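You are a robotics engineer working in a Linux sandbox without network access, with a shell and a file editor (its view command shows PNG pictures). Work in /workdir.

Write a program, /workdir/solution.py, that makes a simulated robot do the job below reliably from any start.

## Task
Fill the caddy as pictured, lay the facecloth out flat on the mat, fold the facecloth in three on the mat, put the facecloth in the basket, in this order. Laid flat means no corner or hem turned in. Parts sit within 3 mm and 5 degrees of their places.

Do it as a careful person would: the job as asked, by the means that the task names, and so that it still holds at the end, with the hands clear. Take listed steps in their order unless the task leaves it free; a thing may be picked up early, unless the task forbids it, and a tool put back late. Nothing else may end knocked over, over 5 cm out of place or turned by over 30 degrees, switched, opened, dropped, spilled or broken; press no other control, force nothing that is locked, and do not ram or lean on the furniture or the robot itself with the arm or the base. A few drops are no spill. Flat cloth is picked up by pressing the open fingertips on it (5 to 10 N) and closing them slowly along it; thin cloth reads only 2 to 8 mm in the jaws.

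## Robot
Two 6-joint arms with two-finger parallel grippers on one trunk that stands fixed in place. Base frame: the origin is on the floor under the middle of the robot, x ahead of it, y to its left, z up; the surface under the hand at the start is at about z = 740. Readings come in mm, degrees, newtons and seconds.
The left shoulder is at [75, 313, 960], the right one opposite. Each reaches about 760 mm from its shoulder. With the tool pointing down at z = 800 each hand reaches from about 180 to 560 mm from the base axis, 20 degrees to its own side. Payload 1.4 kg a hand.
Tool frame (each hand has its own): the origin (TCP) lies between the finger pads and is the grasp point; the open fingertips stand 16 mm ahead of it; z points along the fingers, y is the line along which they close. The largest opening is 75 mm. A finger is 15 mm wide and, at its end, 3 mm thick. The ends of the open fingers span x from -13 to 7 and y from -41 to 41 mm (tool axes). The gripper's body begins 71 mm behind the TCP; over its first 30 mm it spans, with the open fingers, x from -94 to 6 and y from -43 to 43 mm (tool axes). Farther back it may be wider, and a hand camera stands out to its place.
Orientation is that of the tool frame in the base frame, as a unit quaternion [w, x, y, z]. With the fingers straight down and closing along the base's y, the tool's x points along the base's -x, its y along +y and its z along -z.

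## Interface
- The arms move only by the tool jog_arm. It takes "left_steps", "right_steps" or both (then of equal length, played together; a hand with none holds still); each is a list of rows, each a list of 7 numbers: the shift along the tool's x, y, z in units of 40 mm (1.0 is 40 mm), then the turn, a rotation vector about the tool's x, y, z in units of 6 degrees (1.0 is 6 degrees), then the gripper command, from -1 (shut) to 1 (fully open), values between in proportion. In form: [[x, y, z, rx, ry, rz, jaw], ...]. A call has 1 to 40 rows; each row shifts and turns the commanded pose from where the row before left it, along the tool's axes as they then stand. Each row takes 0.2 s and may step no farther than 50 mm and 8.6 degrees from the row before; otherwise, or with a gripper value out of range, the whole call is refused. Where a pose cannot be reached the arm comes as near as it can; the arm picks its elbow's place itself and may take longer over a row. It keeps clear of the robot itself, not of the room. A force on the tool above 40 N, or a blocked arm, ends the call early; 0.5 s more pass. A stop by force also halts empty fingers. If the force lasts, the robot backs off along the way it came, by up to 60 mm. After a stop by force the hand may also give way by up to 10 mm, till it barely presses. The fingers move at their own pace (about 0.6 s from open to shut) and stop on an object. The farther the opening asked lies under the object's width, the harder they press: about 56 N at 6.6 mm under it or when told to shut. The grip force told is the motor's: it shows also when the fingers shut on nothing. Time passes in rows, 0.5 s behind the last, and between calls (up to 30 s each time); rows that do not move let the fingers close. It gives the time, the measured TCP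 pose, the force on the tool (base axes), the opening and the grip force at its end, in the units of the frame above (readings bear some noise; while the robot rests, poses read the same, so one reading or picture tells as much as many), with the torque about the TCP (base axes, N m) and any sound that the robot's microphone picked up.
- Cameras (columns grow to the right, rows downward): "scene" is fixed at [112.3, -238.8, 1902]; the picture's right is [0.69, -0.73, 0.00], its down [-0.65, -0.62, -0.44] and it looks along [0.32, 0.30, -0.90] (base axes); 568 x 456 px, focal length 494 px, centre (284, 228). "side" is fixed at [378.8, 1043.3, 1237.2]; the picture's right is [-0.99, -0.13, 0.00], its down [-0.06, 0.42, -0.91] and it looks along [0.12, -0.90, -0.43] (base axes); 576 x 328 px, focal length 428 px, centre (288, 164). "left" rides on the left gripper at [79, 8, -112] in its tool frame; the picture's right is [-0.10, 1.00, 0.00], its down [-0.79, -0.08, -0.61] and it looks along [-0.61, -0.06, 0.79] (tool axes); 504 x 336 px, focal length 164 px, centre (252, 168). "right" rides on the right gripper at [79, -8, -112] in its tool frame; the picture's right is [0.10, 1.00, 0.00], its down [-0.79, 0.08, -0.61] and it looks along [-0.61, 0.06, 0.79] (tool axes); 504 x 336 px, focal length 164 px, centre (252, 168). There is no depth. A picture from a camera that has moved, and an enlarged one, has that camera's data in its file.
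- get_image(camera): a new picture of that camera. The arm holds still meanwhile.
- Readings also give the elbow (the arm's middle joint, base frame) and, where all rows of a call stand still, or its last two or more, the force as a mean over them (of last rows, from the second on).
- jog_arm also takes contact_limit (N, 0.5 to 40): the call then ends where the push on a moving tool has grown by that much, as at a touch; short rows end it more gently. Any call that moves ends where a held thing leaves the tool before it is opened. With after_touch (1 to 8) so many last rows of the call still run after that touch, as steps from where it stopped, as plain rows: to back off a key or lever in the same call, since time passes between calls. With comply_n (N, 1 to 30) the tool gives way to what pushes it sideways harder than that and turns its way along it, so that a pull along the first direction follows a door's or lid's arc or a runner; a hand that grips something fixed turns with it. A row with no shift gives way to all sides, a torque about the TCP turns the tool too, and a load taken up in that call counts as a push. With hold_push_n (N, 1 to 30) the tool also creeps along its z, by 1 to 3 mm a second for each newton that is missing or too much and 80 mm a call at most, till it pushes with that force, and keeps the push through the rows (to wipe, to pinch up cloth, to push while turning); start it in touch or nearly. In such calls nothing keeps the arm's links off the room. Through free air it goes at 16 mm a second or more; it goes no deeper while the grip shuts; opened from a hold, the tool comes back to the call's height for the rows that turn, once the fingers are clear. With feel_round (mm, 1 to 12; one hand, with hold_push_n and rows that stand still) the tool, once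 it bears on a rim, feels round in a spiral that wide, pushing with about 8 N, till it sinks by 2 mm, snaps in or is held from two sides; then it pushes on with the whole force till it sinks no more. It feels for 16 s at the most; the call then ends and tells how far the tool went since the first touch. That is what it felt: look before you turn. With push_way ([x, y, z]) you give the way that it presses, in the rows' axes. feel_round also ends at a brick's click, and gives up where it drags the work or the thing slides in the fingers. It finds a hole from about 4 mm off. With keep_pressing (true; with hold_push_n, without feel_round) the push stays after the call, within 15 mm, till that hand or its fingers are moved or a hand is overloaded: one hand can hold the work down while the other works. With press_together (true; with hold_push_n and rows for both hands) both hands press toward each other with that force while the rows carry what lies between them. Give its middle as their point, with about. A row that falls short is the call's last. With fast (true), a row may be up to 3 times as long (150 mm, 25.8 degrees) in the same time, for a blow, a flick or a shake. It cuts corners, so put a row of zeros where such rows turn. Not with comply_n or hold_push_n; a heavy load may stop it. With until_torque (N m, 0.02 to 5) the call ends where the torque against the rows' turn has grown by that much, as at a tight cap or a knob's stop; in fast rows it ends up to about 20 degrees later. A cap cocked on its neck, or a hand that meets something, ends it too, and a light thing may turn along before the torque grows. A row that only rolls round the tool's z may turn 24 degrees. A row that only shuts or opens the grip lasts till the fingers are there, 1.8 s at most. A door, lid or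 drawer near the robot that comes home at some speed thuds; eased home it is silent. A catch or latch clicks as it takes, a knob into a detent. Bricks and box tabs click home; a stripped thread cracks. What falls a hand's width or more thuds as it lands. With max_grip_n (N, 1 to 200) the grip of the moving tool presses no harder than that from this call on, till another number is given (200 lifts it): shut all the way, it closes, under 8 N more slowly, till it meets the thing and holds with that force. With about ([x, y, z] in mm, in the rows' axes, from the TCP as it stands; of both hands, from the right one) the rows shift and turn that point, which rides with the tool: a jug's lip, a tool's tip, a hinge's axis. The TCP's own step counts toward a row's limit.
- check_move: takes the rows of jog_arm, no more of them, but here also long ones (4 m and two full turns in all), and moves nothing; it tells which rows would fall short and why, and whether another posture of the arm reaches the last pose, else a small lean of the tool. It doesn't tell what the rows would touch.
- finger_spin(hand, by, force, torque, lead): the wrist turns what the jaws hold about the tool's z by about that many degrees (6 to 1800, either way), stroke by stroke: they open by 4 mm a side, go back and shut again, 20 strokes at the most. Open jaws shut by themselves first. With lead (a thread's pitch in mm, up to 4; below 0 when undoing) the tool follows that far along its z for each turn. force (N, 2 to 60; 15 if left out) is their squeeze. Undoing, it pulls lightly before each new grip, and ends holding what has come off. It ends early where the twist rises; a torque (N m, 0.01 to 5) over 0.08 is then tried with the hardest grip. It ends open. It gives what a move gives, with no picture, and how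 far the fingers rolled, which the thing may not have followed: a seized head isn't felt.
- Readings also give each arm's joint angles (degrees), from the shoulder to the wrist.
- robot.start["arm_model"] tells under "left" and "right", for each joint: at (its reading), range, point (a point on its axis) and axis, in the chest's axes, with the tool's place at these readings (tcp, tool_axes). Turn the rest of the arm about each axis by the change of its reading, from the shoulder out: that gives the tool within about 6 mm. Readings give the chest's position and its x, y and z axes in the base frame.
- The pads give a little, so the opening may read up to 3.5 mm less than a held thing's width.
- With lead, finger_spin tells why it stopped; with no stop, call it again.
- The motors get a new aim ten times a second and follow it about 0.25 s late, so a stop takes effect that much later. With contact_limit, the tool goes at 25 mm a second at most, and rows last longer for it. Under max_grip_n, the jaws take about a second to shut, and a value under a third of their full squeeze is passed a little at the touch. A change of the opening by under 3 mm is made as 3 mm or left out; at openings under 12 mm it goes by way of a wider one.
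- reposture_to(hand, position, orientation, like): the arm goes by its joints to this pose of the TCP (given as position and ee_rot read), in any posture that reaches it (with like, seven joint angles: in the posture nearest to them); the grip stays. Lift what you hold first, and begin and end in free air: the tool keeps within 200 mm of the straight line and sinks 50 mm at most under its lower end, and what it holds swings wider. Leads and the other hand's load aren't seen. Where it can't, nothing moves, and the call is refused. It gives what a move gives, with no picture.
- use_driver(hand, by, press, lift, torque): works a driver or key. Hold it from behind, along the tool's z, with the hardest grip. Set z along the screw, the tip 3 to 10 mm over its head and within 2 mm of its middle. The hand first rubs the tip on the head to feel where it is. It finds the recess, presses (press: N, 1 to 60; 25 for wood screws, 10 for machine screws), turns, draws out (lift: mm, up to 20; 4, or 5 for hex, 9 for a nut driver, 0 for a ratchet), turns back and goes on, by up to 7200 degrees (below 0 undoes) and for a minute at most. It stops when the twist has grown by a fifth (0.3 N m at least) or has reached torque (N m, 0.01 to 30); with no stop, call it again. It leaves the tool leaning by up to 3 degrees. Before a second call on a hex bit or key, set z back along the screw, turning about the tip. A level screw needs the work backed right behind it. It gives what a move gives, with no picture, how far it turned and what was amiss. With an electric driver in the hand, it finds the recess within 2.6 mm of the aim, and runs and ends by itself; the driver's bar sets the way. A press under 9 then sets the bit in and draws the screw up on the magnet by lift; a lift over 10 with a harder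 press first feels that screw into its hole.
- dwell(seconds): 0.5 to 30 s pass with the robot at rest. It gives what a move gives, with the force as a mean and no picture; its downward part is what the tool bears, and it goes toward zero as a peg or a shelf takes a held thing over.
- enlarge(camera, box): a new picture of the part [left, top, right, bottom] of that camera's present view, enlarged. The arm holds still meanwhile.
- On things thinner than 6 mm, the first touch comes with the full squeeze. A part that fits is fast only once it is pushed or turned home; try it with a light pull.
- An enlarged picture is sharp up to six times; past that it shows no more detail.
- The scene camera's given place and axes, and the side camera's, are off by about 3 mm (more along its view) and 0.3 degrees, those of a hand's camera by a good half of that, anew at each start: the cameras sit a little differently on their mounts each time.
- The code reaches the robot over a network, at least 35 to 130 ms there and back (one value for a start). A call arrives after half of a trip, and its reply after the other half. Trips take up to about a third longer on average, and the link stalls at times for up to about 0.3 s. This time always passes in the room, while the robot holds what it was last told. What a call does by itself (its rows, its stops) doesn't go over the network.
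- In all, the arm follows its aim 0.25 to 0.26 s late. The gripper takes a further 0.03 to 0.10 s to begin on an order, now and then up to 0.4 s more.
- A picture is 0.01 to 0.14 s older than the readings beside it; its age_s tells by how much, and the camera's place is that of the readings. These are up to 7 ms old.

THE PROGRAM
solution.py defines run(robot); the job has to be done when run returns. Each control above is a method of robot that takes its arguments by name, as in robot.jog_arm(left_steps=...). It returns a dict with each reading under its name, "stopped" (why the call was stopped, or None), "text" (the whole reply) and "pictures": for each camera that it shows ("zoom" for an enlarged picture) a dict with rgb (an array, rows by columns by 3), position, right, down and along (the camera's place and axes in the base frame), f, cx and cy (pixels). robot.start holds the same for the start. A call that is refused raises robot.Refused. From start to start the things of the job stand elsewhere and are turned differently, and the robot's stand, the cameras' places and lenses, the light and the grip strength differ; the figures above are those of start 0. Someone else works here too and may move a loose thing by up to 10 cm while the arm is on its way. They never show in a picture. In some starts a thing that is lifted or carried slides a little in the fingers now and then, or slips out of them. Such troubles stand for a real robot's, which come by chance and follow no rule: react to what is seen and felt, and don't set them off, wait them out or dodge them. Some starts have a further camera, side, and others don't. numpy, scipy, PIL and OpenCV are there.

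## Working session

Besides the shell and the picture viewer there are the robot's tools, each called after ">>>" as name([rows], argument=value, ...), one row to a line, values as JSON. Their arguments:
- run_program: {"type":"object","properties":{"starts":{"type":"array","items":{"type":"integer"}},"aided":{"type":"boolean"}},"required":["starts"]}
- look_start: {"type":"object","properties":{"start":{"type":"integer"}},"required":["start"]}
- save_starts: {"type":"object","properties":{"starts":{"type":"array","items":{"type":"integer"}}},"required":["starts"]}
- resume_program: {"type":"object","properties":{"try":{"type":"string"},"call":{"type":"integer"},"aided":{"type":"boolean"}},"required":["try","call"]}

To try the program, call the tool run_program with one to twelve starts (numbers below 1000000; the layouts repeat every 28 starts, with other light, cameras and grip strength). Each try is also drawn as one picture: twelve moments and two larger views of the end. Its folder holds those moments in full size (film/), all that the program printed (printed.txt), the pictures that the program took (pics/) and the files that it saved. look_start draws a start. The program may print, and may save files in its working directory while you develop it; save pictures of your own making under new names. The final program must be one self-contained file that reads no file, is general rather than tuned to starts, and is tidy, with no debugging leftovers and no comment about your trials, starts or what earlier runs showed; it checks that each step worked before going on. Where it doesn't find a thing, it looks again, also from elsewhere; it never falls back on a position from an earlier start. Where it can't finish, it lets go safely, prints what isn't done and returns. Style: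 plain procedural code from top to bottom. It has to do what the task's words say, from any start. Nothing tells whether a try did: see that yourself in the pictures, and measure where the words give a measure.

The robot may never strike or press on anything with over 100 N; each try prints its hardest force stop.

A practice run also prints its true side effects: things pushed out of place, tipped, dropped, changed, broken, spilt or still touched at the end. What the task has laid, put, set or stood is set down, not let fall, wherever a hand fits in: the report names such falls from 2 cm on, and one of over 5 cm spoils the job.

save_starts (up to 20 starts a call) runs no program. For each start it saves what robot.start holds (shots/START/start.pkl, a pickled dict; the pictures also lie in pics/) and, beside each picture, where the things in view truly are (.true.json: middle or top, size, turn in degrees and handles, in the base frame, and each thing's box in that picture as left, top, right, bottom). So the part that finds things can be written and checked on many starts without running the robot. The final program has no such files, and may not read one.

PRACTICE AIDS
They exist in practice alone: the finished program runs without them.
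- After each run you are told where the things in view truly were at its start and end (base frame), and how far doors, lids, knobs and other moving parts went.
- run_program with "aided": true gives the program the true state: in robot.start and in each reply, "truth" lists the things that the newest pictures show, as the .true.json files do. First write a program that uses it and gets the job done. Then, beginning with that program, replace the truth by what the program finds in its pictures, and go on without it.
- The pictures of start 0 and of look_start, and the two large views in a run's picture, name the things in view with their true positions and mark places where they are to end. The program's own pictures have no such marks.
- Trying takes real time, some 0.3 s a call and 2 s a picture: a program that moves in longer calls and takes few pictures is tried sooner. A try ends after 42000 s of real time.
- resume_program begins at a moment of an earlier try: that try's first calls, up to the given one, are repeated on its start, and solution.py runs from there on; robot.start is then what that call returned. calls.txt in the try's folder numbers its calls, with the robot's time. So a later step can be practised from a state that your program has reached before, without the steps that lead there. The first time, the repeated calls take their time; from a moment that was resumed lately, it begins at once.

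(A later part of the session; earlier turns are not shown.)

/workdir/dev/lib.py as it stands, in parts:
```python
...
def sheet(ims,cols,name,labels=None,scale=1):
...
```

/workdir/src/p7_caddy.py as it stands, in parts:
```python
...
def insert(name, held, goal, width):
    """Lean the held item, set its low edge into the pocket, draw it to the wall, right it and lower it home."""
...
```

>>> run_program(starts=[0,1,4,7,19,21])

```text
start 0: the program ran to its end; ended at 125 s after 124 calls; force stops 0; side effects: none; picture: runs/012_start0/film.png
truly, at the start (base frame, mm): orange shampoo bottle middle [450.0, 361.0, 778.0], turned -56.0 degrees; white lotion bottle middle [350.0, 526.0, 778.0], turned -179.0 degrees; pink soap pack middle [414.0, 277.0, 764.0], turned -91.0 degrees; blue dental kit middle [365.0, 333.0, 782.0], turned -75.0 degrees; facecloth middle [386.0, -306.0, 758.0], its own corners [[407.0, -306.0, 743.0], [367.0, -394.0, 743.0], [280.0, -412.0, 746.0], [397.0, -166.0, 743.0]], 37% lying open; mat top [470.0, 60.0, 744.0], turned -90.0 degrees; basket top [580.0, -305.0, 744.0], turned -87.0 degrees; basket middle [580.0, -305.0, 756.0], turned -87.0 degrees; onyx caddy middle [550.0, 360.0, 754.0], turned -90.0 degrees
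truly, at the end (base frame, mm): orange shampoo bottle middle [549.0, 422.0, 784.0], turned -61.0 degrees; white lotion bottle middle [551.0, 382.0, 784.0], turned 136.0 degrees; pink soap pack middle [551.0, 340.0, 770.0], turned -90.0 degrees; blue dental kit middle [550.0, 299.0, 788.0], turned -90.0 degrees; facecloth middle [386.0, -306.0, 758.0], its own corners [[407.0, -306.0, 743.0], [367.0, -394.0, 743.0], [280.0, -412.0, 746.0], [397.0, -166.0, 743.0]], 37% lying open; mat top [470.0, 60.0, 744.0], turned -90.0 degrees; basket top [580.0, -305.0, 744.0], turned -87.0 degrees; onyx caddy middle [550.0, 360.0, 754.0], turned -90.0 degrees; caddy leaflet middle [855.0, 367.0, 873.0], turned -89.0 degrees; spectacle case middle [395.0, -685.0, 753.0], turned -4.0 degrees; perfume middle [475.0, -600.0, 753.0], turned 2.0 degrees; mailer left inner wall middle [422.0, -801.0, 741.0], turned to 0.0 degrees (shut 90.0, open 0.0); mailer left front ear middle [333.0, -879.0, 741.0], turned to -0.0 degrees (shut 90.0, open 0.0)
truly, parts that move: mailer left inner wall turns from 90 (shut) to 0 (open) degrees: 0 at the start, 0 to 0 on the way, 0 at the end; mailer left front ear turns from 90 (shut) to 0 (open) degrees: -0 at the start, -0 to -0 on the way, -0 at the end

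start 1: the program ran to its end; ended at 141 s after 124 calls; force stops 0; side effects: none; picture: runs/012_start1/film.png
truly, at the start (base frame, mm): orange shampoo bottle middle [573.0, 252.0, 778.0], turned -89.0 degrees; white lotion bottle middle [465.0, 434.0, 778.0], turned -108.0 degrees; pink soap pack middle [481.0, 322.0, 764.0], turned 171.0 degrees; blue dental kit middle [452.0, 212.0, 782.0], turned -121.0 degrees; facecloth middle [457.0, -395.0, 761.0], its own corners [[470.0, -399.0, 743.0], [448.0, -491.0, 743.0], [401.0, -517.0, 746.0], [426.0, -268.0, 743.0]], 29% lying open; mat top [570.0, -40.0, 744.0], turned -90.0 degrees; basket top [688.0, -441.0, 744.0], turned -89.0 degrees
truly, at the end (base frame, mm): orange shampoo bottle middle [650.0, 321.0, 784.0], turned -88.0 degrees; white lotion bottle middle [649.0, 280.0, 784.0], turned -121.0 degrees; pink soap pack middle [651.0, 240.0, 770.0], turned 90.0 degrees; blue dental kit middle [650.0, 199.0, 788.0], turned -90.0 degrees; facecloth middle [457.0, -395.0, 761.0], its own corners [[470.0, -399.0, 743.0], [448.0, -491.0, 743.0], [401.0, -517.0, 746.0], [426.0, -268.0, 743.0]], 29% lying open; mat top [570.0, -40.0, 744.0], turned -90.0 degrees; basket top [688.0, -441.0, 744.0], turned -89.0 degrees; onyx caddy middle [650.0, 260.0, 754.0], turned -90.0 degrees; caddy leaflet middle [916.0, 261.0, 873.0], turned -89.0 degrees

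start 4: the program ran to its end; ended at 228 s after 230 calls; force stops 0; side effects: none; picture: runs/012_start4/film.png
truly, at the start (base frame, mm): orange shampoo bottle middle [414.0, 233.0, 778.0], turned -97.0 degrees; white lotion bottle middle [334.0, 325.0, 778.0], turned 19.0 degrees; pink soap pack middle [267.0, 381.0, 764.0], turned -25.0 degrees; blue dental kit middle [404.0, 354.0, 782.0], turned -105.0 degrees; facecloth middle [358.0, -360.0, 766.0], its own corners [[361.0, -352.0, 742.0], [385.0, -454.0, 747.0], [410.0, -402.0, 797.0], [290.0, -248.0, 743.0]], 23% lying open; mat top [420.0, 10.0, 744.0], turned -90.0 degrees; basket top [538.0, -372.0, 744.0], turned -81.0 degrees; onyx caddy middle [500.0, 310.0, 754.0], turned -90.0 degrees
truly, at the end (base frame, mm): orange shampoo bottle middle [500.0, 372.0, 784.0], turned -69.0 degrees; white lotion bottle middle [500.0, 332.0, 784.0], turned 65.0 degrees; pink soap pack middle [500.0, 290.0, 770.0], turned -90.0 degrees; blue dental kit middle [500.0, 249.0, 788.0], turned -90.0 degrees; facecloth middle [358.0, -360.0, 766.0], its own corners [[361.0, -352.0, 742.0], [385.0, -454.0, 747.0], [410.0, -402.0, 797.0], [290.0, -248.0, 743.0]], 23% lying open; mat top [420.0, 10.0, 744.0], turned -90.0 degrees; basket top [538.0, -372.0, 744.0], turned -81.0 degrees; spectacle case middle [345.0, -735.0, 753.0], turned -4.0 degrees; perfume middle [425.0, -650.0, 753.0], turned 2.0 degrees; mailer left inner wall middle [372.0, -851.0, 741.0], turned to 0.0 degrees (shut 90.0, open 0.0); mailer left front ear middle [283.0, -929.0, 741.0], turned to -0.0 degrees (shut 90.0, open 0.0)
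truly, parts that move: mailer left inner wall turns from 90 (shut) to 0 (open) degrees: 0 at the start, 0 to 0 on the way, 0 at the end; mailer left front ear turns from 90 (shut) to 0 (open) degrees: -0 at the start, -0 to -0 on the way, -0 at the end

start 7: the program ran to its end; ended at 108 s after 101 calls; force stops 0; side effects: none; picture: runs/012_start7/film.png
truly, at the start (base frame, mm): orange shampoo bottle middle [465.0, 445.0, 778.0], turned 148.0 degrees; white lotion bottle middle [533.0, 375.0, 778.0], turned -13.0 degrees; pink soap pack middle [470.0, 346.0, 764.0], turned 13.0 degrees; blue dental kit middle [405.0, 302.0, 782.0], turned -63.0 degrees; facecloth middle [467.0, -284.0, 763.0], its own corners [[472.0, -281.0, 742.0], [480.0, -379.0, 743.0], [454.0, -412.0, 744.0], [411.0, -165.0, 743.0]], 27% lying open; mat top [520.0, 60.0, 744.0], turned -90.0 degrees; basket top [637.0, -319.0, 744.0], turned -90.0 degrees
truly, at the end (base frame, mm): orange shampoo bottle middle [599.0, 422.0, 784.0], turned 143.0 degrees; white lotion bottle middle [599.0, 382.0, 784.0], turned -27.0 degrees; pink soap pack middle [599.0, 340.0, 770.0], turned 89.0 degrees; blue dental kit middle [405.0, 302.0, 782.0], turned -63.0 degrees; facecloth middle [467.0, -284.0, 763.0], its own corners [[472.0, -281.0, 742.0], [480.0, -379.0, 743.0], [454.0, -412.0, 744.0], [411.0, -165.0, 743.0]], 27% lying open; mat top [520.0, 60.0, 744.0], turned -90.0 degrees; basket top [637.0, -319.0, 744.0], turned -90.0 degrees; onyx caddy middle [600.0, 360.0, 754.0], turned -90.0 degrees; spectacle case middle [445.0, -685.0, 753.0], turned -4.0 degrees; perfume middle [525.0, -600.0, 753.0], turned 2.0 degrees; mailer left front ear middle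 [383.0, -879.0, 741.0], turned to -0.0 degrees (shut 90.0, open 0.0)
truly, parts that move: mailer left front ear turns from 90 (shut) to 0 (open) degrees: -0 at the start, -0 to -0 on the way, -0 at the end

start 19: the program ran to its end; ended at 421 s after 376 calls; force stops 0; side effects: none; picture: runs/012_start19/film.png
truly, at the start (base frame, mm): orange shampoo bottle middle [460.0, 343.0, 778.0], turned 116.0 degrees; white lotion bottle middle [578.0, 354.0, 778.0], turned 91.0 degrees; pink soap pack middle [518.0, 272.0, 764.0], turned 29.0 degrees; blue dental kit middle [533.0, 331.0, 782.0], turned -113.0 degrees; facecloth middle [485.0, -378.0, 760.0], its own corners [[511.0, -372.0, 743.0], [512.0, -472.0, 753.0], [380.0, -478.0, 744.0], [485.0, -248.0, 743.0]], 34% lying open; mat top [570.0, 10.0, 744.0], turned -90.0 degrees; basket top [691.0, -415.0, 744.0], turned -85.0 degrees
truly, at the end (base frame, mm): orange shampoo bottle middle [650.0, 371.0, 784.0], turned 127.0 degrees; white lotion bottle middle [649.0, 331.0, 784.0], turned 61.0 degrees; pink soap pack middle [648.0, 290.0, 770.0], turned 90.0 degrees; blue dental kit middle [649.0, 249.0, 788.0], turned -91.0 degrees; facecloth middle [485.0, -378.0, 760.0], its own corners [[511.0, -372.0, 743.0], [512.0, -472.0, 753.0], [380.0, -478.0, 744.0], [485.0, -248.0, 743.0]], 34% lying open; mat top [570.0, 10.0, 744.0], turned -90.0 degrees; basket top [691.0, -415.0, 744.0], turned -85.0 degrees; onyx caddy middle [649.0, 309.0, 754.0], turned -90.0 degrees; caddy leaflet middle [917.0, 318.0, 873.0], turned -88.0 degrees; spectacle case middle [495.0, -735.0, 753.0], turned -4.0 degrees

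start 21: the program ran to its end; ended at 209 s after 178 calls; force stops 0; side effects: none; picture: runs/012_start21/film.png
truly, at the start (base frame, mm): orange shampoo bottle middle [563.0, 303.0, 778.0], turned -69.0 degrees; white lotion bottle middle [472.0, 338.0, 778.0], turned 28.0 degrees; pink soap pack middle [559.0, 196.0, 764.0], turned 88.0 degrees; blue dental kit middle [506.0, 265.0, 782.0], turned -107.0 degrees; facecloth middle [484.0, -419.0, 762.0], its own corners [[494.0, -416.0, 742.0], [512.0, -515.0, 743.0], [514.0, -548.0, 743.0], [403.0, -308.0, 743.0]], 30% lying open; mat top [570.0, -40.0, 744.0], turned -90.0 degrees; basket top [703.0, -433.0, 744.0], turned -94.0 degrees
truly, at the end (base frame, mm): orange shampoo bottle middle [650.0, 323.0, 784.0], turned -98.0 degrees; white lotion bottle middle [650.0, 282.0, 784.0], turned 121.0 degrees; pink soap pack middle [557.0, 162.0, 749.0], turned 87.0 degrees; blue dental kit middle [650.0, 199.0, 788.0], turned -90.0 degrees; facecloth middle [484.0, -419.0, 762.0], its own corners [[494.0, -416.0, 742.0], [512.0, -515.0, 743.0], [514.0, -548.0, 743.0], [403.0, -308.0, 743.0]], 30% lying open; mat top [570.0, -40.0, 744.0], turned -90.0 degrees; basket top [703.0, -433.0, 744.0], turned -94.0 degrees; onyx caddy middle [650.0, 260.0, 754.0], turned -90.0 degrees; caddy leaflet middle [944.0, 263.0, 873.0], turned -91.0 degrees
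```

```bash
cd /workdir; for s in 0 1 4 7 19 21; do echo == $s; grep -v "^step\|^at grasp\|^held [a-z]* (\|^held dental\|^caddy fit\|^\[\|^cal" runs/012_start$s/log.txt | cut -c1-110 | awk '{printf "%s ; ", $0} END{print ""}' | sed 's/array//g; s/  */ /g; s/P \[[^]]*\] lag[^w]*//g' | cut -c1-$([ $s -lt 2 ] && echo 900 || echo 3300); done
```

```text
== 0
search shampoo ([452.18, 365.82, 740.0], ([0. , 0. , 1.2])) 0.76 ; search lotion ([351.56, 531.72, 740.0], ([0. , 0. , 1.4])) 0.89 ; search soap ([415.81, 281.08, 740.0], ([ 0. , 0. , -0.5])) 0.95 ; search dental kit ([367.04, 337.3, 740.0], ([ 0. , 0. , 14.5])) 1.0 ; plan shampoo True 15.000000000000002 12.000000000000018 10.068683645618236 ; sight shampoo ([451.86, 366.55, 740.0], ([ 0. , 0. , -1.8])) 0.7 ; gripped left 28.4 w 27. ; carry 45 None ; held change [-0.2 0.3 2.3] [-0. -0.9 0.2] ; seated (([ 0.3, 1.9, -1.2]), ([0.8, 0.3, 0.2])) ; RESULT shampoo True ; plan lotion True 45.00000000000001 4.999999999999919 0.06868364561823197 ; sight lotion ([351.84, 530.62, 740.0], ([ 0. , 0. , -0.3])) 0.8 ; gripped left 53.7 w 27.0 ; carry 45 None ; held change [ 1.9 2.1 -0.5] [-0. -1.2 0.1] ; seated (([-1.4, 1.5, -0.2]), ([0.5, 1.7, 0.4])) ; RESULT lotion True ; plan soap True -0.49149901729
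== 1
search shampoo ([577.4, 256.07, 740.0], ([0. , 0. , 3.3])) 0.7 ; search lotion ([468.83, 437.55, 740.0], ([0. , 0. , 0.8])) 0.9 ; search soap ([484.88, 325.64, 740.0], ([ 0., 0., 80.])) 0.9 ; search dental kit ([455.91, 215.66, 740.0], ([ 0. , 0. , 149.6])) 1.0 ; plan shampoo True -0.0 25.999999999999996 0.1426810909452851 ; sight shampoo ([578.36, 256.56, 740.0], ([0. , 0. , 4.3])) 0.44 ; search shampoo ([578.51, 256.66, 740.0], ([0. , 0. , 0.5])) 0.58 ; gripped left 29.0 w 27. ; carry 45 None ; held change [1. 1.9 2.1] [-0. -1.8 -0.1] ; seated (([-0.7, 0.3, -0.3]), ([0.3, 1.1, 0.2])) ; RESULT shampoo True ; plan lotion True 14.999999999999998 25.999999999999996 0.142681090945282 ; sight lotion ([468.34, 437.4, 740.0], ([0., 0., 3.])) 0.79 ; gripped left 58.9 w 2 ; carry 60 None ; held change [0.3 1. 3.1] [-0.1 -1.3 -0.1] ; seated (([-0.5, -0.6, -0.2]), ([ 0.1, 1. , -0.1])) ; RESULT lot
== 4
search shampoo ([413.61, 236.0, 740.0], ([0. , 0. , 0.8])) 0.6 ; search lotion ([333.89, 328.61, 740.0], ([0. , 0. , 0.8])) 0.75 ; search soap ([266.37, 385.5, 740.0], ([ 0. , 0. , 64.8])) 0.94 ; search dental kit ([404.03, 357.37, 740.0], ([ 0. , 0. , 161.7])) 0.96 ; plan shampoo True -14.999999999999998 4.999999999999919 9.7102996331858 ; sight shampoo ([414.02, 236.77, 740.0], ([0. , 0. , 0.7])) 0.63 ; gripped left 30.7 w 27.0 ; carry 45 None ; held change [ 1.2 -1. 1.1] [ 0.2 -0.5 0.2] ; seated (([ 0.6, 2.2, -2.2]), ([ 1. , 0.7, -0.1])) ; RESULT shampoo True ; plan lotion True -0.0 4.999999999999919 -0.2897003668142009 ; sight lotion ([333.96, 327.89, 740.0], ([ 0. , 0. , -0.6])) 0.76 ; gripped left 58.0 w 27 ; carry 100 None ; held change [2.2 1.4 0.6] [ 1.1 -0.9 -0. ] ; BLOCKED ; held change [-3.4 -0.8 0.2] [ 0.7 0.7 -0.2] ; BLOCKED ; held change [-5.2 -0.7 -1. ] [-1.6 1.3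 0.3] ; SET DOWN ; carry 45 None ; search lotion ([297.32, 103.02, 744.0], ([0., 0., 3.])) 0.64 ; plan lotion True -45.00000000000001 4.999999999999919 -0.2897003668142013 ; sight lotion ([298.15, 103.88, 744.0], ([0. , 0. , 3.5])) 0.73 ; gripped left 124.0 w ; carry 45 None ; held change [ 1.6 -1.7 -0.8] [ 0.1 -2.4 0.6] ; seated (([ 0.8, 1.4, -0.4]), ([ 0.5, -0.7, -0.6])) ; RESULT lotion True ; plan soap True 64.81293905646662 4.999999999999919 -0.28970036681420136 ; sight soap ([266.16, 385.5, 740.0], ([ 0. , 0. , 64.6])) 0.7 ; gripped left 153.7 w 1 ; carry 100 None ; held change [ 0.8 -2.1 3.9] [1.1 3.4 0.2] ; BLOCKED ; held change [0.4 3.5 0.7] [-1.1 -0.9 0.1] ; BLOCKED ; held change [ 0.6 -0.1 -1.2] [-0.1 0.7 -0.3] ; seated (([-0.3, -0.6, -1.3]), ([ 0.3, 1.6, -0.4])) ; RESULT soap True ; plan dental kit True -18.271701169068496 4.999999999999919 -0.28970036681421085 ; sight dental kit ([404.77, 358.37, 740.0], ([ 0. , 0. , 164.6])) 0.64 ; gripped left 206.3 w ; carry 75 None ; held change [ 1.5 -0.9 1.1] [-0.2 0.3 -0.5] ; seated None ; search dental kit None 0.4 ; search dental kit None 0.4 ; LOST dental kit None ; RESULT dental kit False ; end 227.5 1037.8169286251068 ; 
== 7
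search shampoo ([460.93, 443.19, 740.0], ([ 0. , 0. , -0.1])) 0.78 ; search lotion ([529.69, 373.0, 740.0], ([0. , 0. , 0.4])) 0.83 ; search soap ([465.5, 342.62, 740.0], ([ 0. , 0. , 102.9])) 0.94 ; search dental kit ([401.33, 299.49, 740.0], ([ 0. , 0. , 27.3])) 0.91 ; plan shampoo True 14.999999999999998 25.999999999999996 10.09148296256805 ; sight shampoo ([461.85, 443.37, 740.0], ([ 0. , 0. , -1.1])) 0.63 ; gripped left 31.0 w 27. ; carry 45 None ; held change [5.2 1.7 1.7] [-0.4 0.2 -0.2] ; seated (([ 0.2, 0.7, -0.6]), ([ 0.3, 0.9, -0.2])) ; RESULT shampoo True ; plan lotion True 14.999999999999998 18.999999999999996 0.09148296256805044 ; sight lotion ([531.48, 372.38, 740.0], ([ 0. , 0. , 17.9])) 0.76 ; gripped left 59.4 w 27.2 ; carry 45 None ; held change [1.2 0. 0.9] [ 0.3 -0.3 -0.1] ; seated (([ 0.5, 0.2, -1.2]), ([-0.8, 0.5, 0. ])) ; RESULT lotion True ; plan soap True -77.11570405440534 19.000000000000032 0.09148296256803799 ; sight soap ([466.38, 342.65, 740.0], ([ 0. , 0. , 102.8])) 0.92 ; gripped left 85.1 w 17 ; carry 45 None ; held change [1.4 0.9 1.1] [-0.9 -0.2 -0.3] ; seated (([-0. , -0.4, -1.1]), ([ 0.1, 2. , -1.3])) ; RESULT soap True ; plan dental kit True 27.278014129603843 18.999999999999996 0.09148296256804428 ; sight dental kit ([401.56, 299.69, 740.0], ([ 0. , 0. , 27.3])) 0.49 ; search dental kit ([396.19, 296.04, 752.5], ([-21.4, 88.1, 21.4])) 0.57 ; not taken ; LOST dental kit (([396.2, 296. , 752.5]), ([[ 0. , -0.5, 0.9], ; [ 0. , 0.9, 0.5], ; [-1. , 0. , 0. ]])) ; RESULT dental kit False ; end 107.6 420.849933385849 ; 
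== 19
search shampoo ([464.06, 346.28, 740.0], ([0. , 0. , 2.1])) 0.73 ; search lotion ([581.83, 356.74, 740.0], ([0. , 0. , 0.5])) 0.84 ; search soap ([520.71, 274.15, 740.0], ([ 0. , 0. , 117.7])) 0.86 ; search dental kit ([536.56, 333.93, 740.0], ([ 0. , 0. , 155.4])) 1.0 ; plan shampoo True -0.0 31.99999999999999 9.641811074581334 ; sight shampoo ([464.02, 346.31, 740.0], ([0. , 0. , 4.8])) 0.6 ; gripped left 28.8 w 27.0 2 ; carry 100 None ; held change [1.7 0.2 9.2] [-1.1 2.2 0.4] ; seated (([ 2.1, -0.2, -0.5]), ([-0. , 0.1, -0.9])) ; RESULT shampoo True ; plan lotion True 29.999999999999996 31.99999999999999 -0.3581889254186709 ; sight lotion ([582.1, 356.69, 740.0], ([0. , 0. , 0.1])) 0.54 ; gripped left 59.2 w 27.0 21 ; carry 45 None ; held change [-2. -2.2 6. ] [ 0.3 0.4 -0.2] ; seated (([ 0.9, 0.7, -0.3]), ([-0.2, -0.3, -0.4])) ; RESULT lotion True ; plan soap False -62.32142448746782 4.999999999999919 -0.3581889254186701 ; sight soap ([520.7, 274.39, 740.0], ([ 0. , 0. , 117.9])) 0.95 ; gripped left 90.9 w ; SET DOWN ; carry 45 None ; search soap ([439.73, 270.34, 740.0], ([ 0. , 0. , -0.3])) 1.0 ; plan soap True -0.3216526459035207 31.99999999999999 -0.35818892541866326 ; sight soap ([439.78, 270.98, 740.0], ([ 0. , 0. , -0.9])) 0.77 ; gripped left 114.9 w 1 ; carry 45 None ; held change [1.7 0.2 3.9] [-0.4 0.8 0.7] ; seated (([ 1.6, -0.5, -1.4]), ([ 0.4, 0. , -0.7])) ; RESULT soap True ; plan dental kit True -24.567141452521465 31.99999999999999 -0.35818892541868075 ; sight dental kit ([537.48, 334.67, 740.0], ([ 0. , 0. , 156.5])) 0.96 ; gripped left 143.6 w 19. ; carry 75 None ; held change [1.8 0.3 8.7] [ 0. -0.9 -0.9] ; SET DOWN ; carry 45 None ; search dental kit ([438.13, 100.4, 744.0], ([ 0. , 0. , -1.1])) 1.0 ; plan dental kit True -1.1192694599816135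 31.99999999999999 -0.3581889254186635 ; sight dental kit ([438.21, 101.36, 744.0], ([0. , 0. , 0.1])) 0.69 ; gripped left 187.7 w 1 ; carry 45 None ; held change [ 1.8 -0.3 5.6] [0.7 1.3 0.1] ; SET DOWN ; carry 45 None ; search dental kit ([438.46, 100.42, 744.0], ([ 0. , 0. , -2.1])) 1.0 ; plan dental kit True -2.1355129947905938 31.99999999999999 -0.3581889254186634 ; sight dental kit ([438.68, 101.82, 744.0], ([ 0. , 0. , -0.4])) 0.76 ; gripped left 233.3 w 19 ; carry 45 None ; held change [0.4 0.1 6.1] [ 0.3 1.8 -0.3] ; BLOCKED ; held change [-0.9 0.6 5.3] [ 0.2 -2.6 -0.2] ; SET DOWN ; carry 45 None ; search dental kit ([439.25, 100.38, 744.0], ([ 0. , 0. , -1.2])) 1.0 ; plan dental kit True -1.2198555588829905 31.99999999999999 -0.3581889254186634 ; sight dental kit ([439.28, 101.48, 744.0], ([ 0. , 0. , -0.4])) 0.85 ; gripped left 290.2 w ; carry 45 None ; held change [-0.7 -0. 6.8] [ 0.3 0.5 -0.2] ; BLOCKED ; held change [-1.2 1. 3.8] [ 0. -3.3 -0.3] ; SET DOWN ; carry 45 None ; search dental kit ([439.23, 100.53, 744.0], ([ 0. , 0. , -1.2])) 0.95 ; plan dental kit True -1.158989419363895 31.999999999999968 -0.3581889254186632 ; sight dental kit ([439.58, 102.05, 744.0], ([ 0. , 0. , -0.8])) 0.86 ; gripped left 346.4 w 19 ; carry 45 None ; held change [-0.7 -1.5 6.3] [0.1 1.1 0.2] ; BLOCKED ; held change [-0. 2.6 3.5] [-0.1 -1.6 -0.9] ; SET DOWN ; carry 45 None ; search dental kit ([437.11, 100.21, 744.0], ([ 0. , 0. , -1.2])) 0.97 ; plan dental kit True -1.24019568473155
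== 21
search shampoo ([562.56, 306.82, 740.0], ([0. , 0. , 0.8])) 0.71 ; search lotion ([471.87, 341.49, 740.0], ([ 0. , 0. , -0.5])) 0.74 ; search soap ([558.39, 199.79, 740.0], ([0. , 0. , 0.5])) 0.71 ; search dental kit ([505.7, 268.62, 740.0], ([ 0. , 0. , 163.9])) 0.99 ; plan shampoo True 29.999999999999996 31.99999999999999 0.3357290326350612 ; sight shampoo ([562.57, 306.92, 740.0], ([0. , 0. , 2.7])) 0.58 ; gripped left 30.3 w 27.2 2 ; carry 45 None ; held change [0.1 1. 2.4] [ 0.4 -2.5 0.2] ; seated (([ 1. , 1.9, -0.2]), ([ 0.8, -0.1, 0.2])) ; RESULT shampoo True ; plan lotion True -0.0 25.999999999999996 0.3357290326350612 ; sight lotion ([470.72, 340.99, 740.0], ([0. , 0. , 0.7])) 0.71 ; gripped left 57.0 w ; carry 45 None ; SET DOWN ; carry 60 None ; search lotion ([443.81, 53.45, 744.0], ([ 0. , 0. , -0.8])) 0.59 ; plan lotion True -29.999999999999996 25.999999999999996 0.3357290326350669 ; sight lotion ([443.45, 55.42, 744.0], ([0. , 0. , 4.9])) 0.78 ; gripped left 90.1 w 27.2 ; carry 60 None ; SET DOWN ; carry 60 None ; search lotion ([447.22, 51.56, 744.0], ([ 0. , 0. , -0.2])) 0.61 ; plan lotion True -29.999999999999996 31.99999999999999 0.33572903263506326 ; sight lotion ([445.89, 52.0, 744.0], ([ 0. , 0. , -1.2])) 0.77 ; gripped left 126.0 w 27. ; carry 60 None ; SET DOWN ; carry 60 None ; search lotion ([443.99, 53.74, 744.0], ([ 0. , 0. , -0.7])) 0.58 ; plan lotion True -29.999999999999996 31.99999999999999 0.33572903263506665 ; sight lotion ([442.28, 53.78, 744.0], ([ 0. , 0. , -0.8])) 0.76 ; gripped left 158.4 w 27.2 ; carry 60 None ; held change [-1.2 -1. 1.6] [-0.1 -1.8 0.3] ; seated (([ 0.7, 1.1, -0.2]), ([ 0.1, -0. , 0.3])) ; RESULT lotion True ; plan soap False 0.4512800962939269 12.000000000000018 0.33572903263506115 ; sight soap ([558.39, 199.79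, 740.0], ([0. , 0. , 0.5])) 0.0 ; search soap ([558.26, 188.03, 749.0], ([90., -2., -2.])) 0.65 ; not taken ; LOST soap (([558.3, 188. , 749. ]), ([[ 1., 0., -0.], ; [-0., 0., -1.], ; [ 0., 1., 0.]])) ; RESULT soap False ; plan dental kit True -16.137570218453202 31.99999999999999 0.335729032635073 ; sight dental kit ([506.29, 269.4, 740.0], ([ 0. , 0. , 162.7])) 0.84 ; gripped left 191.0 w ; carry 45 None ; held change [2. 0.2 1.2] [0.2 1.8 0.6] ; seated (([ 1.3, -0.7, -1.2]), ([0.3, 1.1, 0.9])) ; RESULT dental kit True ; end 209.0 880.1217472553253 ; 
```

```bash
cd /workdir; ls runs/012_start21 runs/012_start19 runs/012_start4 runs/012_start7| grep png | tr '\n' ' '; echo; grep "^step\|^held\|^caddy\|BLOCK\|SET" runs/012_start4/log.txt | sed -n '10,34p;46,72p' | cut -c1-150; echo; grep "^step\|^held\|^caddy\|BLOCK\|SET" runs/012_start19/log.txt | sed -n '34,56p' | cut -c1-150
```

```text
film.png s01_search.png s02_search.png s03_search.png s04_search.png s05_sight.png s06_held.png s07_held.png s08_sight.png s09_held.png s10_held.png s11_sight.png s12_search.png s13_sight.png s14_held.png s15_held.png s16_sight.png s17_held.png s18_search.png s19_sight.png s20_held.png s21_search.png s22_sight.png s23_held.png s24_held.png s25_search.png s26_sight.png s27_held.png s28_held.png s29_search.png s30_sight.png s31_held.png s32_held.png s33_search.png s34_sight.png s35_held.png s36_held.png film.png s01_search.png s02_search.png s03_search.png s04_search.png s05_sight.png s06_held.png s07_held.png s08_sight.png s09_held.png s10_search.png s11_sight.png s12_held.png s13_search.png s14_sight.png s15_held.png s16_search.png s17_sight.png s18_held.png s19_held.png s20_sight.png s21_search.png s22_sight.png s23_held.png s24_held.png film.png s01_search.png s02_search.png s03_search.png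 s04_search.png s05_sight.png s06_held.png s07_held.png s08_sight.png s09_held.png s10_held.png s11_held.png s12_search.png s13_sight.png s14_held.png s15_held.png s16_sight.png s17_held.png s18_held.png s19_held.png s20_held.png s21_sight.png s22_held.png s23_held.png s24_search.png s25_search.png film.png s01_search.png s02_search.png s03_search.png s04_search.png s05_sight.png s06_held.png s07_held.png s08_sight.png s09_held.png s10_held.png s11_sight.png s12_held.png s13_held.png s14_sight.png s15_search.png 
held shampoo ([500.63, 375.16, 744.93], array([ 0.9,  0.9, -0.4])) 0.54 [1.46, 0.48, 0.93, 0.38, 1.46, 2.82]
caddy fit [0.61, 1.63, -1.16, 0.06, -0.13, 0.25] 105 130
held lotion ([495.74, 333.47, 782.05], array([-1.1, -8.4,  0.1])) 0.58 [0.9, 0.14, 1.56, 0.51, 1.32, 2.77]
caddy fit [-0.78, 1.12, -1.94, 0.02, 0.17, -0.07] 134 184
held change [2.2 1.4 0.6] [ 1.1 -0.9 -0. ]
step (2.5, 2, 4) [ 2.7  0.2 -0.1] [-0.4, 0.6, 4.1]
step (-1, -1, 5) [ 2.8  0.1 -0.1] [3.3, -0.6, 5.4]
step (-5, -4, 7) [2.4 0.2 0.4] [2.8, 0.2, 6.5]
step (-2, -2, 13, 0.6) [ 2.2  0.4 -0. ] [-7.7, -0.1, 5.2]
step (3, 4, 9, 0.8) [ 2.6  0.  -0.4] [2.2, -0.1, 7.5]
step (-4, 4, 9, 0.8) [ 2.9  0.3 -0.3] [5.6, -0.1, 5.0]
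step (3, -4, 9, 0.8) [ 2.6  0.2 -0.3] [-6.9, 1.3, 3.9]
step (-4, -4, 9, 0.8) [-1.3  0.3  2.3] [2.0, 0.4, 10.5]
BLOCKED
held lotion ([497.37, 333.39, 774.08], array([-0.4, -4.6,  1.4])) 0.36 [1.49, 0.25, 2.15, 0.79, 3.53, 2.95]
caddy fit [-0.11, -0.77, -0.86, -0.03, 0.05, 0.08] 123 179
held change [-3.4 -0.8  0.2] [ 0.7  0.7 -0.2]
step (2.5, 2, 4) [ 4.8 -0.2  0.2] [1.1, 0.3, 1.5]
step (-1, -1, 5) [4.  1.7 1.8] [-2.5, -0.9, 6.0]
step (-5, -4, 7) [0.5 0.2 4.3] [2.8, -0.1, 7.5]
step (-2, -2, 13, 0.6) [0.  0.3 3.2] [-6.2, 1.0, 2.9]
step (3, 4, 9, 0.8) [0.5 1.  2.7] [-0.7, 0.5, 3.6]
step (-4, 4, 9, 0.8) [0.1 0.3 2.8] [3.7, -0.3, 1.7]
step (3, -4, 9, 0.8) [-0.2  0.   3.4] [-7.5, 0.8, 2.8]
step (-4, -4, 9, 0.8) [-2.7 -0.1  5.2] [1.3, 0.9, 7.8]
step (0, 0, 27, 0.0) [-1.4  0.9  8.7] [-5.5, -0.8, 9.4]
SET DOWN
held lotion ([494.18, 333.01, 781.33], array([-4. , -8.7, 47.2])) 0.55 [0.73, 0.13, 1.25, 0.5, 1.02, 2.84]
caddy fit [-0.6, -1.65, -1.92, 0.04, 0.17, -0.39] 128 186
held change [ 1.6 -1.7 -0.8] [ 0.1 -2.4  0.6]
step (2.5, 2, 4) [-0.1 -0.8  3.4] [1.0, 0.1, 2.3]
step (-1, -1, 5) [-0.4  0.3  8.7] [1.8, 0.7, 1.0]
step (-5, -4, 7) [-0.9  0.8  9.1] [3.8, 0.3, -1.4]
step (-2, -2, 13, 0.6) [-1.4 -0.3 12.8] [-6.0, -0.6, -0.2]
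step (0, 0, 17, 0.2) [-1.8 -1.  17.4] [-6.1, 0.1, -0.9]
step (0, 0, 27, 0.0) [-1.4  0.7 19.5] [-7.7, 0.0, 1.8]
step (0, 0, 27, 0.0) [-1.5 -0.7 19.4] [-6.1, 0.8, 1.9]
step (0, 0, 27, 0.0) [-1.1  1.  19.8] [-3.5, 0.4, 4.9]
held lotion ([499.91, 335.15, 746.23], array([ 0.5, -0.7, -0.8])) 0.5 [1.52, 0.33, 1.42, 0.34, 1.66, 2.84]
caddy fit [1.33, -0.14, -0.64, 0.03, -0.0, 0.16] 94 168
held soap ([497.51, 294.99, 780.31], array([ 3.1, -1.3,  0. ])) 0.74 [0.41, 0.2, 0.28, 0.24, 1.5, 0.23]
caddy fit [-0.35, -0.94, -2.77, 0.03, 0.19, -0.15] 84 116
held change [ 0.8 -2.1  3.9] [1.1 3.4 0.2]
step (2.5, 2, 4) [ 3.2  2.8 -0.7] [-0.9, -0.3, 3.0]
step (-1, -1, 5) [ 3.1  0.8 -0.7] [3.3, -0.1, 4.2]
step (-5, -4, 7) [ 3.  -0.1 -1.3] [5.4, 0.7, 1.8]
step (-2, -2, 13, 0.6) [2.7 1.9 0.2] [-5.8, 0.3, 5.0]
step (3, 4, 9, 0.8) [ 3.   2.6 -0.1] [-6.2, -1.3, 3.5]
step (-4, 4, 9, 0.8) [ 3.3  2.9 -0.9] [5.8, -0.7, 3.9]
step (3, -4, 9, 0.8) [ 3.2 -0.2 -0. ] [-2.4, 1.1, 3.5]
step (-4, -4, 9, 0.8) [ 3.  -0.5 -0.9] [4.5, 1.4, 3.1]
BLOCKED

step (-2, -2, 13, 0.6) [1.3 1.5 9.1] [-6.2, -0.2, -0.3]
step (0, 0, 17, 0.2) [ 1.   1.6 16.4] [-7.2, -0.2, 0.0]
step (0, 0, 27, 0.0) [ 0.8  1.  23.5] [0.6, 0.8, 0.7]
held soap ([654.98, 294.14, 744.51], array([ 0.4, -0.1, -0.2])) 0.93 [0.71, 0.41, 0.32, 0.52, 0.9, 0.2]
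caddy fit [0.33, -2.02, 0.07, 0.05, 0.14, -0.42] 71 99
held dental kit ([654.61, 253.2, 772.34], array([-11.9,  -5.4, 179.4])) 0.64 [0.8, 0.6, 0.27, 0.42, 1.72, 2.6]
caddy fit [-1.14, 0.39, -2.82, -0.06, 0.07, 0.18] 30 38
held change [1.8 0.3 8.7] [ 0.  -0.9 -0.9]
step (2.5, 2, 4) [3.9 1.8 0.7] [-6.2, 0.4, 1.2]
step (-1, -1, 5) [0.7 1.3 5.2] [1.8, 0.4, 3.9]
step (-5, -4, 7) [ 1.  -0.1  3.4] [9.0, -0.5, -0.4]
step (-2, -2, 13, 0.6) [-1.1 -1.5  6.3] [-6.3, 0.7, 0.4]
step (0, 0, 17, 0.2) [-0.4 -1.5  8.1] [-10.3, 0.0, 1.8]
step (0, 0, 27, 0.0) [ 3.2 -1.6  8.6] [-8.6, 0.7, 3.4]
step (0, 0, 27, 0.0) [ 4.8 -1.   7.9] [0.8, -0.3, 6.0]
step (0, 0, 27, 0.0) [ 6.5 -1.4  8.8] [-10.0, 0.6, 6.1]
SET DOWN
held dental kit ([651.95, 253.54, 774.44], array([ 3.5, -5.4, -0.9])) 0.62 [1.9, 0.49, 1.09, 0.39, 2.69, 2.21]
caddy fit [-0.57, 0.39, -2.8, -0.0, 0.05, 0.1] 33 40
held change [ 1.8 -0.3  5.6] [0.7 1.3 0.1]
step (2.5, 2, 4) [2.1 4.2 1.5] [-6.0, 0.9, 1.6]
step (-1, -1, 5) [2.1 1.5 1.7] [-3.8, 1.3, 5.0]
step (-5, -4, 7) [2.5 0.8 0.8] [2.2, 0.4, 0.6]
```

```bash
cd /workdir; grep "^held\|^caddy" runs/012_start21/log.txt | sed -n '6,13p' | cut -c1-150;  grep "^held\|^caddy" runs/012_start4/log.txt | tail -2| cut -c1-150; python3 - <<'E'
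import sys; sys.path.insert(0,'/workdir/dev')
from lib import *
fs=['21/s09_held','21/s10_search','21/s13_search','21/s16_search','21/s20_sight','4/s23_held','7/s14_sight','7/s15_search','19/s15_held']
sheet([np.array(Image.open('runs/012_start'+f+'.png')) for f in fs],3,'v/a.png',fs,0.95)
E
```

```text
held lotion ([646.78, 285.21, 775.35], array([ 0.2, -5.5,  0.1])) 0.08 [3.07, 0.35, 0.53, 0.55, 2.36, 2.97]
caddy fit [-0.94, 2.21, -3.38, 0.08, 0.29, -0.05] 167 183
held lotion ([654.31, 284.14, 784.12], array([-1.6, -6.5, 29.4])) 0.26 [0.62, 0.24, 0.51, 0.56, 2.67, 2.91]
caddy fit [-0.29, -0.79, -2.47, 0.03, 0.22, 0.01] 176 201
held lotion ([643.86, 284.85, 770.67], array([-2.1, -5.8, 30.1])) 0.09 [4.1, 0.75, 0.42, 1.84, 4.73, 2.99]
caddy fit [-0.47, -0.94, -2.68, 0.01, 0.28, -0.19] 150 176
held lotion ([649.49, 284.62, 779.7], array([-1.7, -8.3, 29.2])) 0.33 [0.57, 0.25, 0.43, 0.72, 3.02, 2.91]
caddy fit [-0.59, -1.01, -2.21, 0.05, 0.26, -0.09] 166 195
held dental kit ([499.89, 251.74, 744.84], array([ 0.2,  0.3, -0.3])) 0.96 [1.13, 0.24, 0.46, 0.17, 1.0, 0.37]
caddy fit [0.77, 0.61, -0.42, -0.02, 0.01, 0.08] 18 49
```

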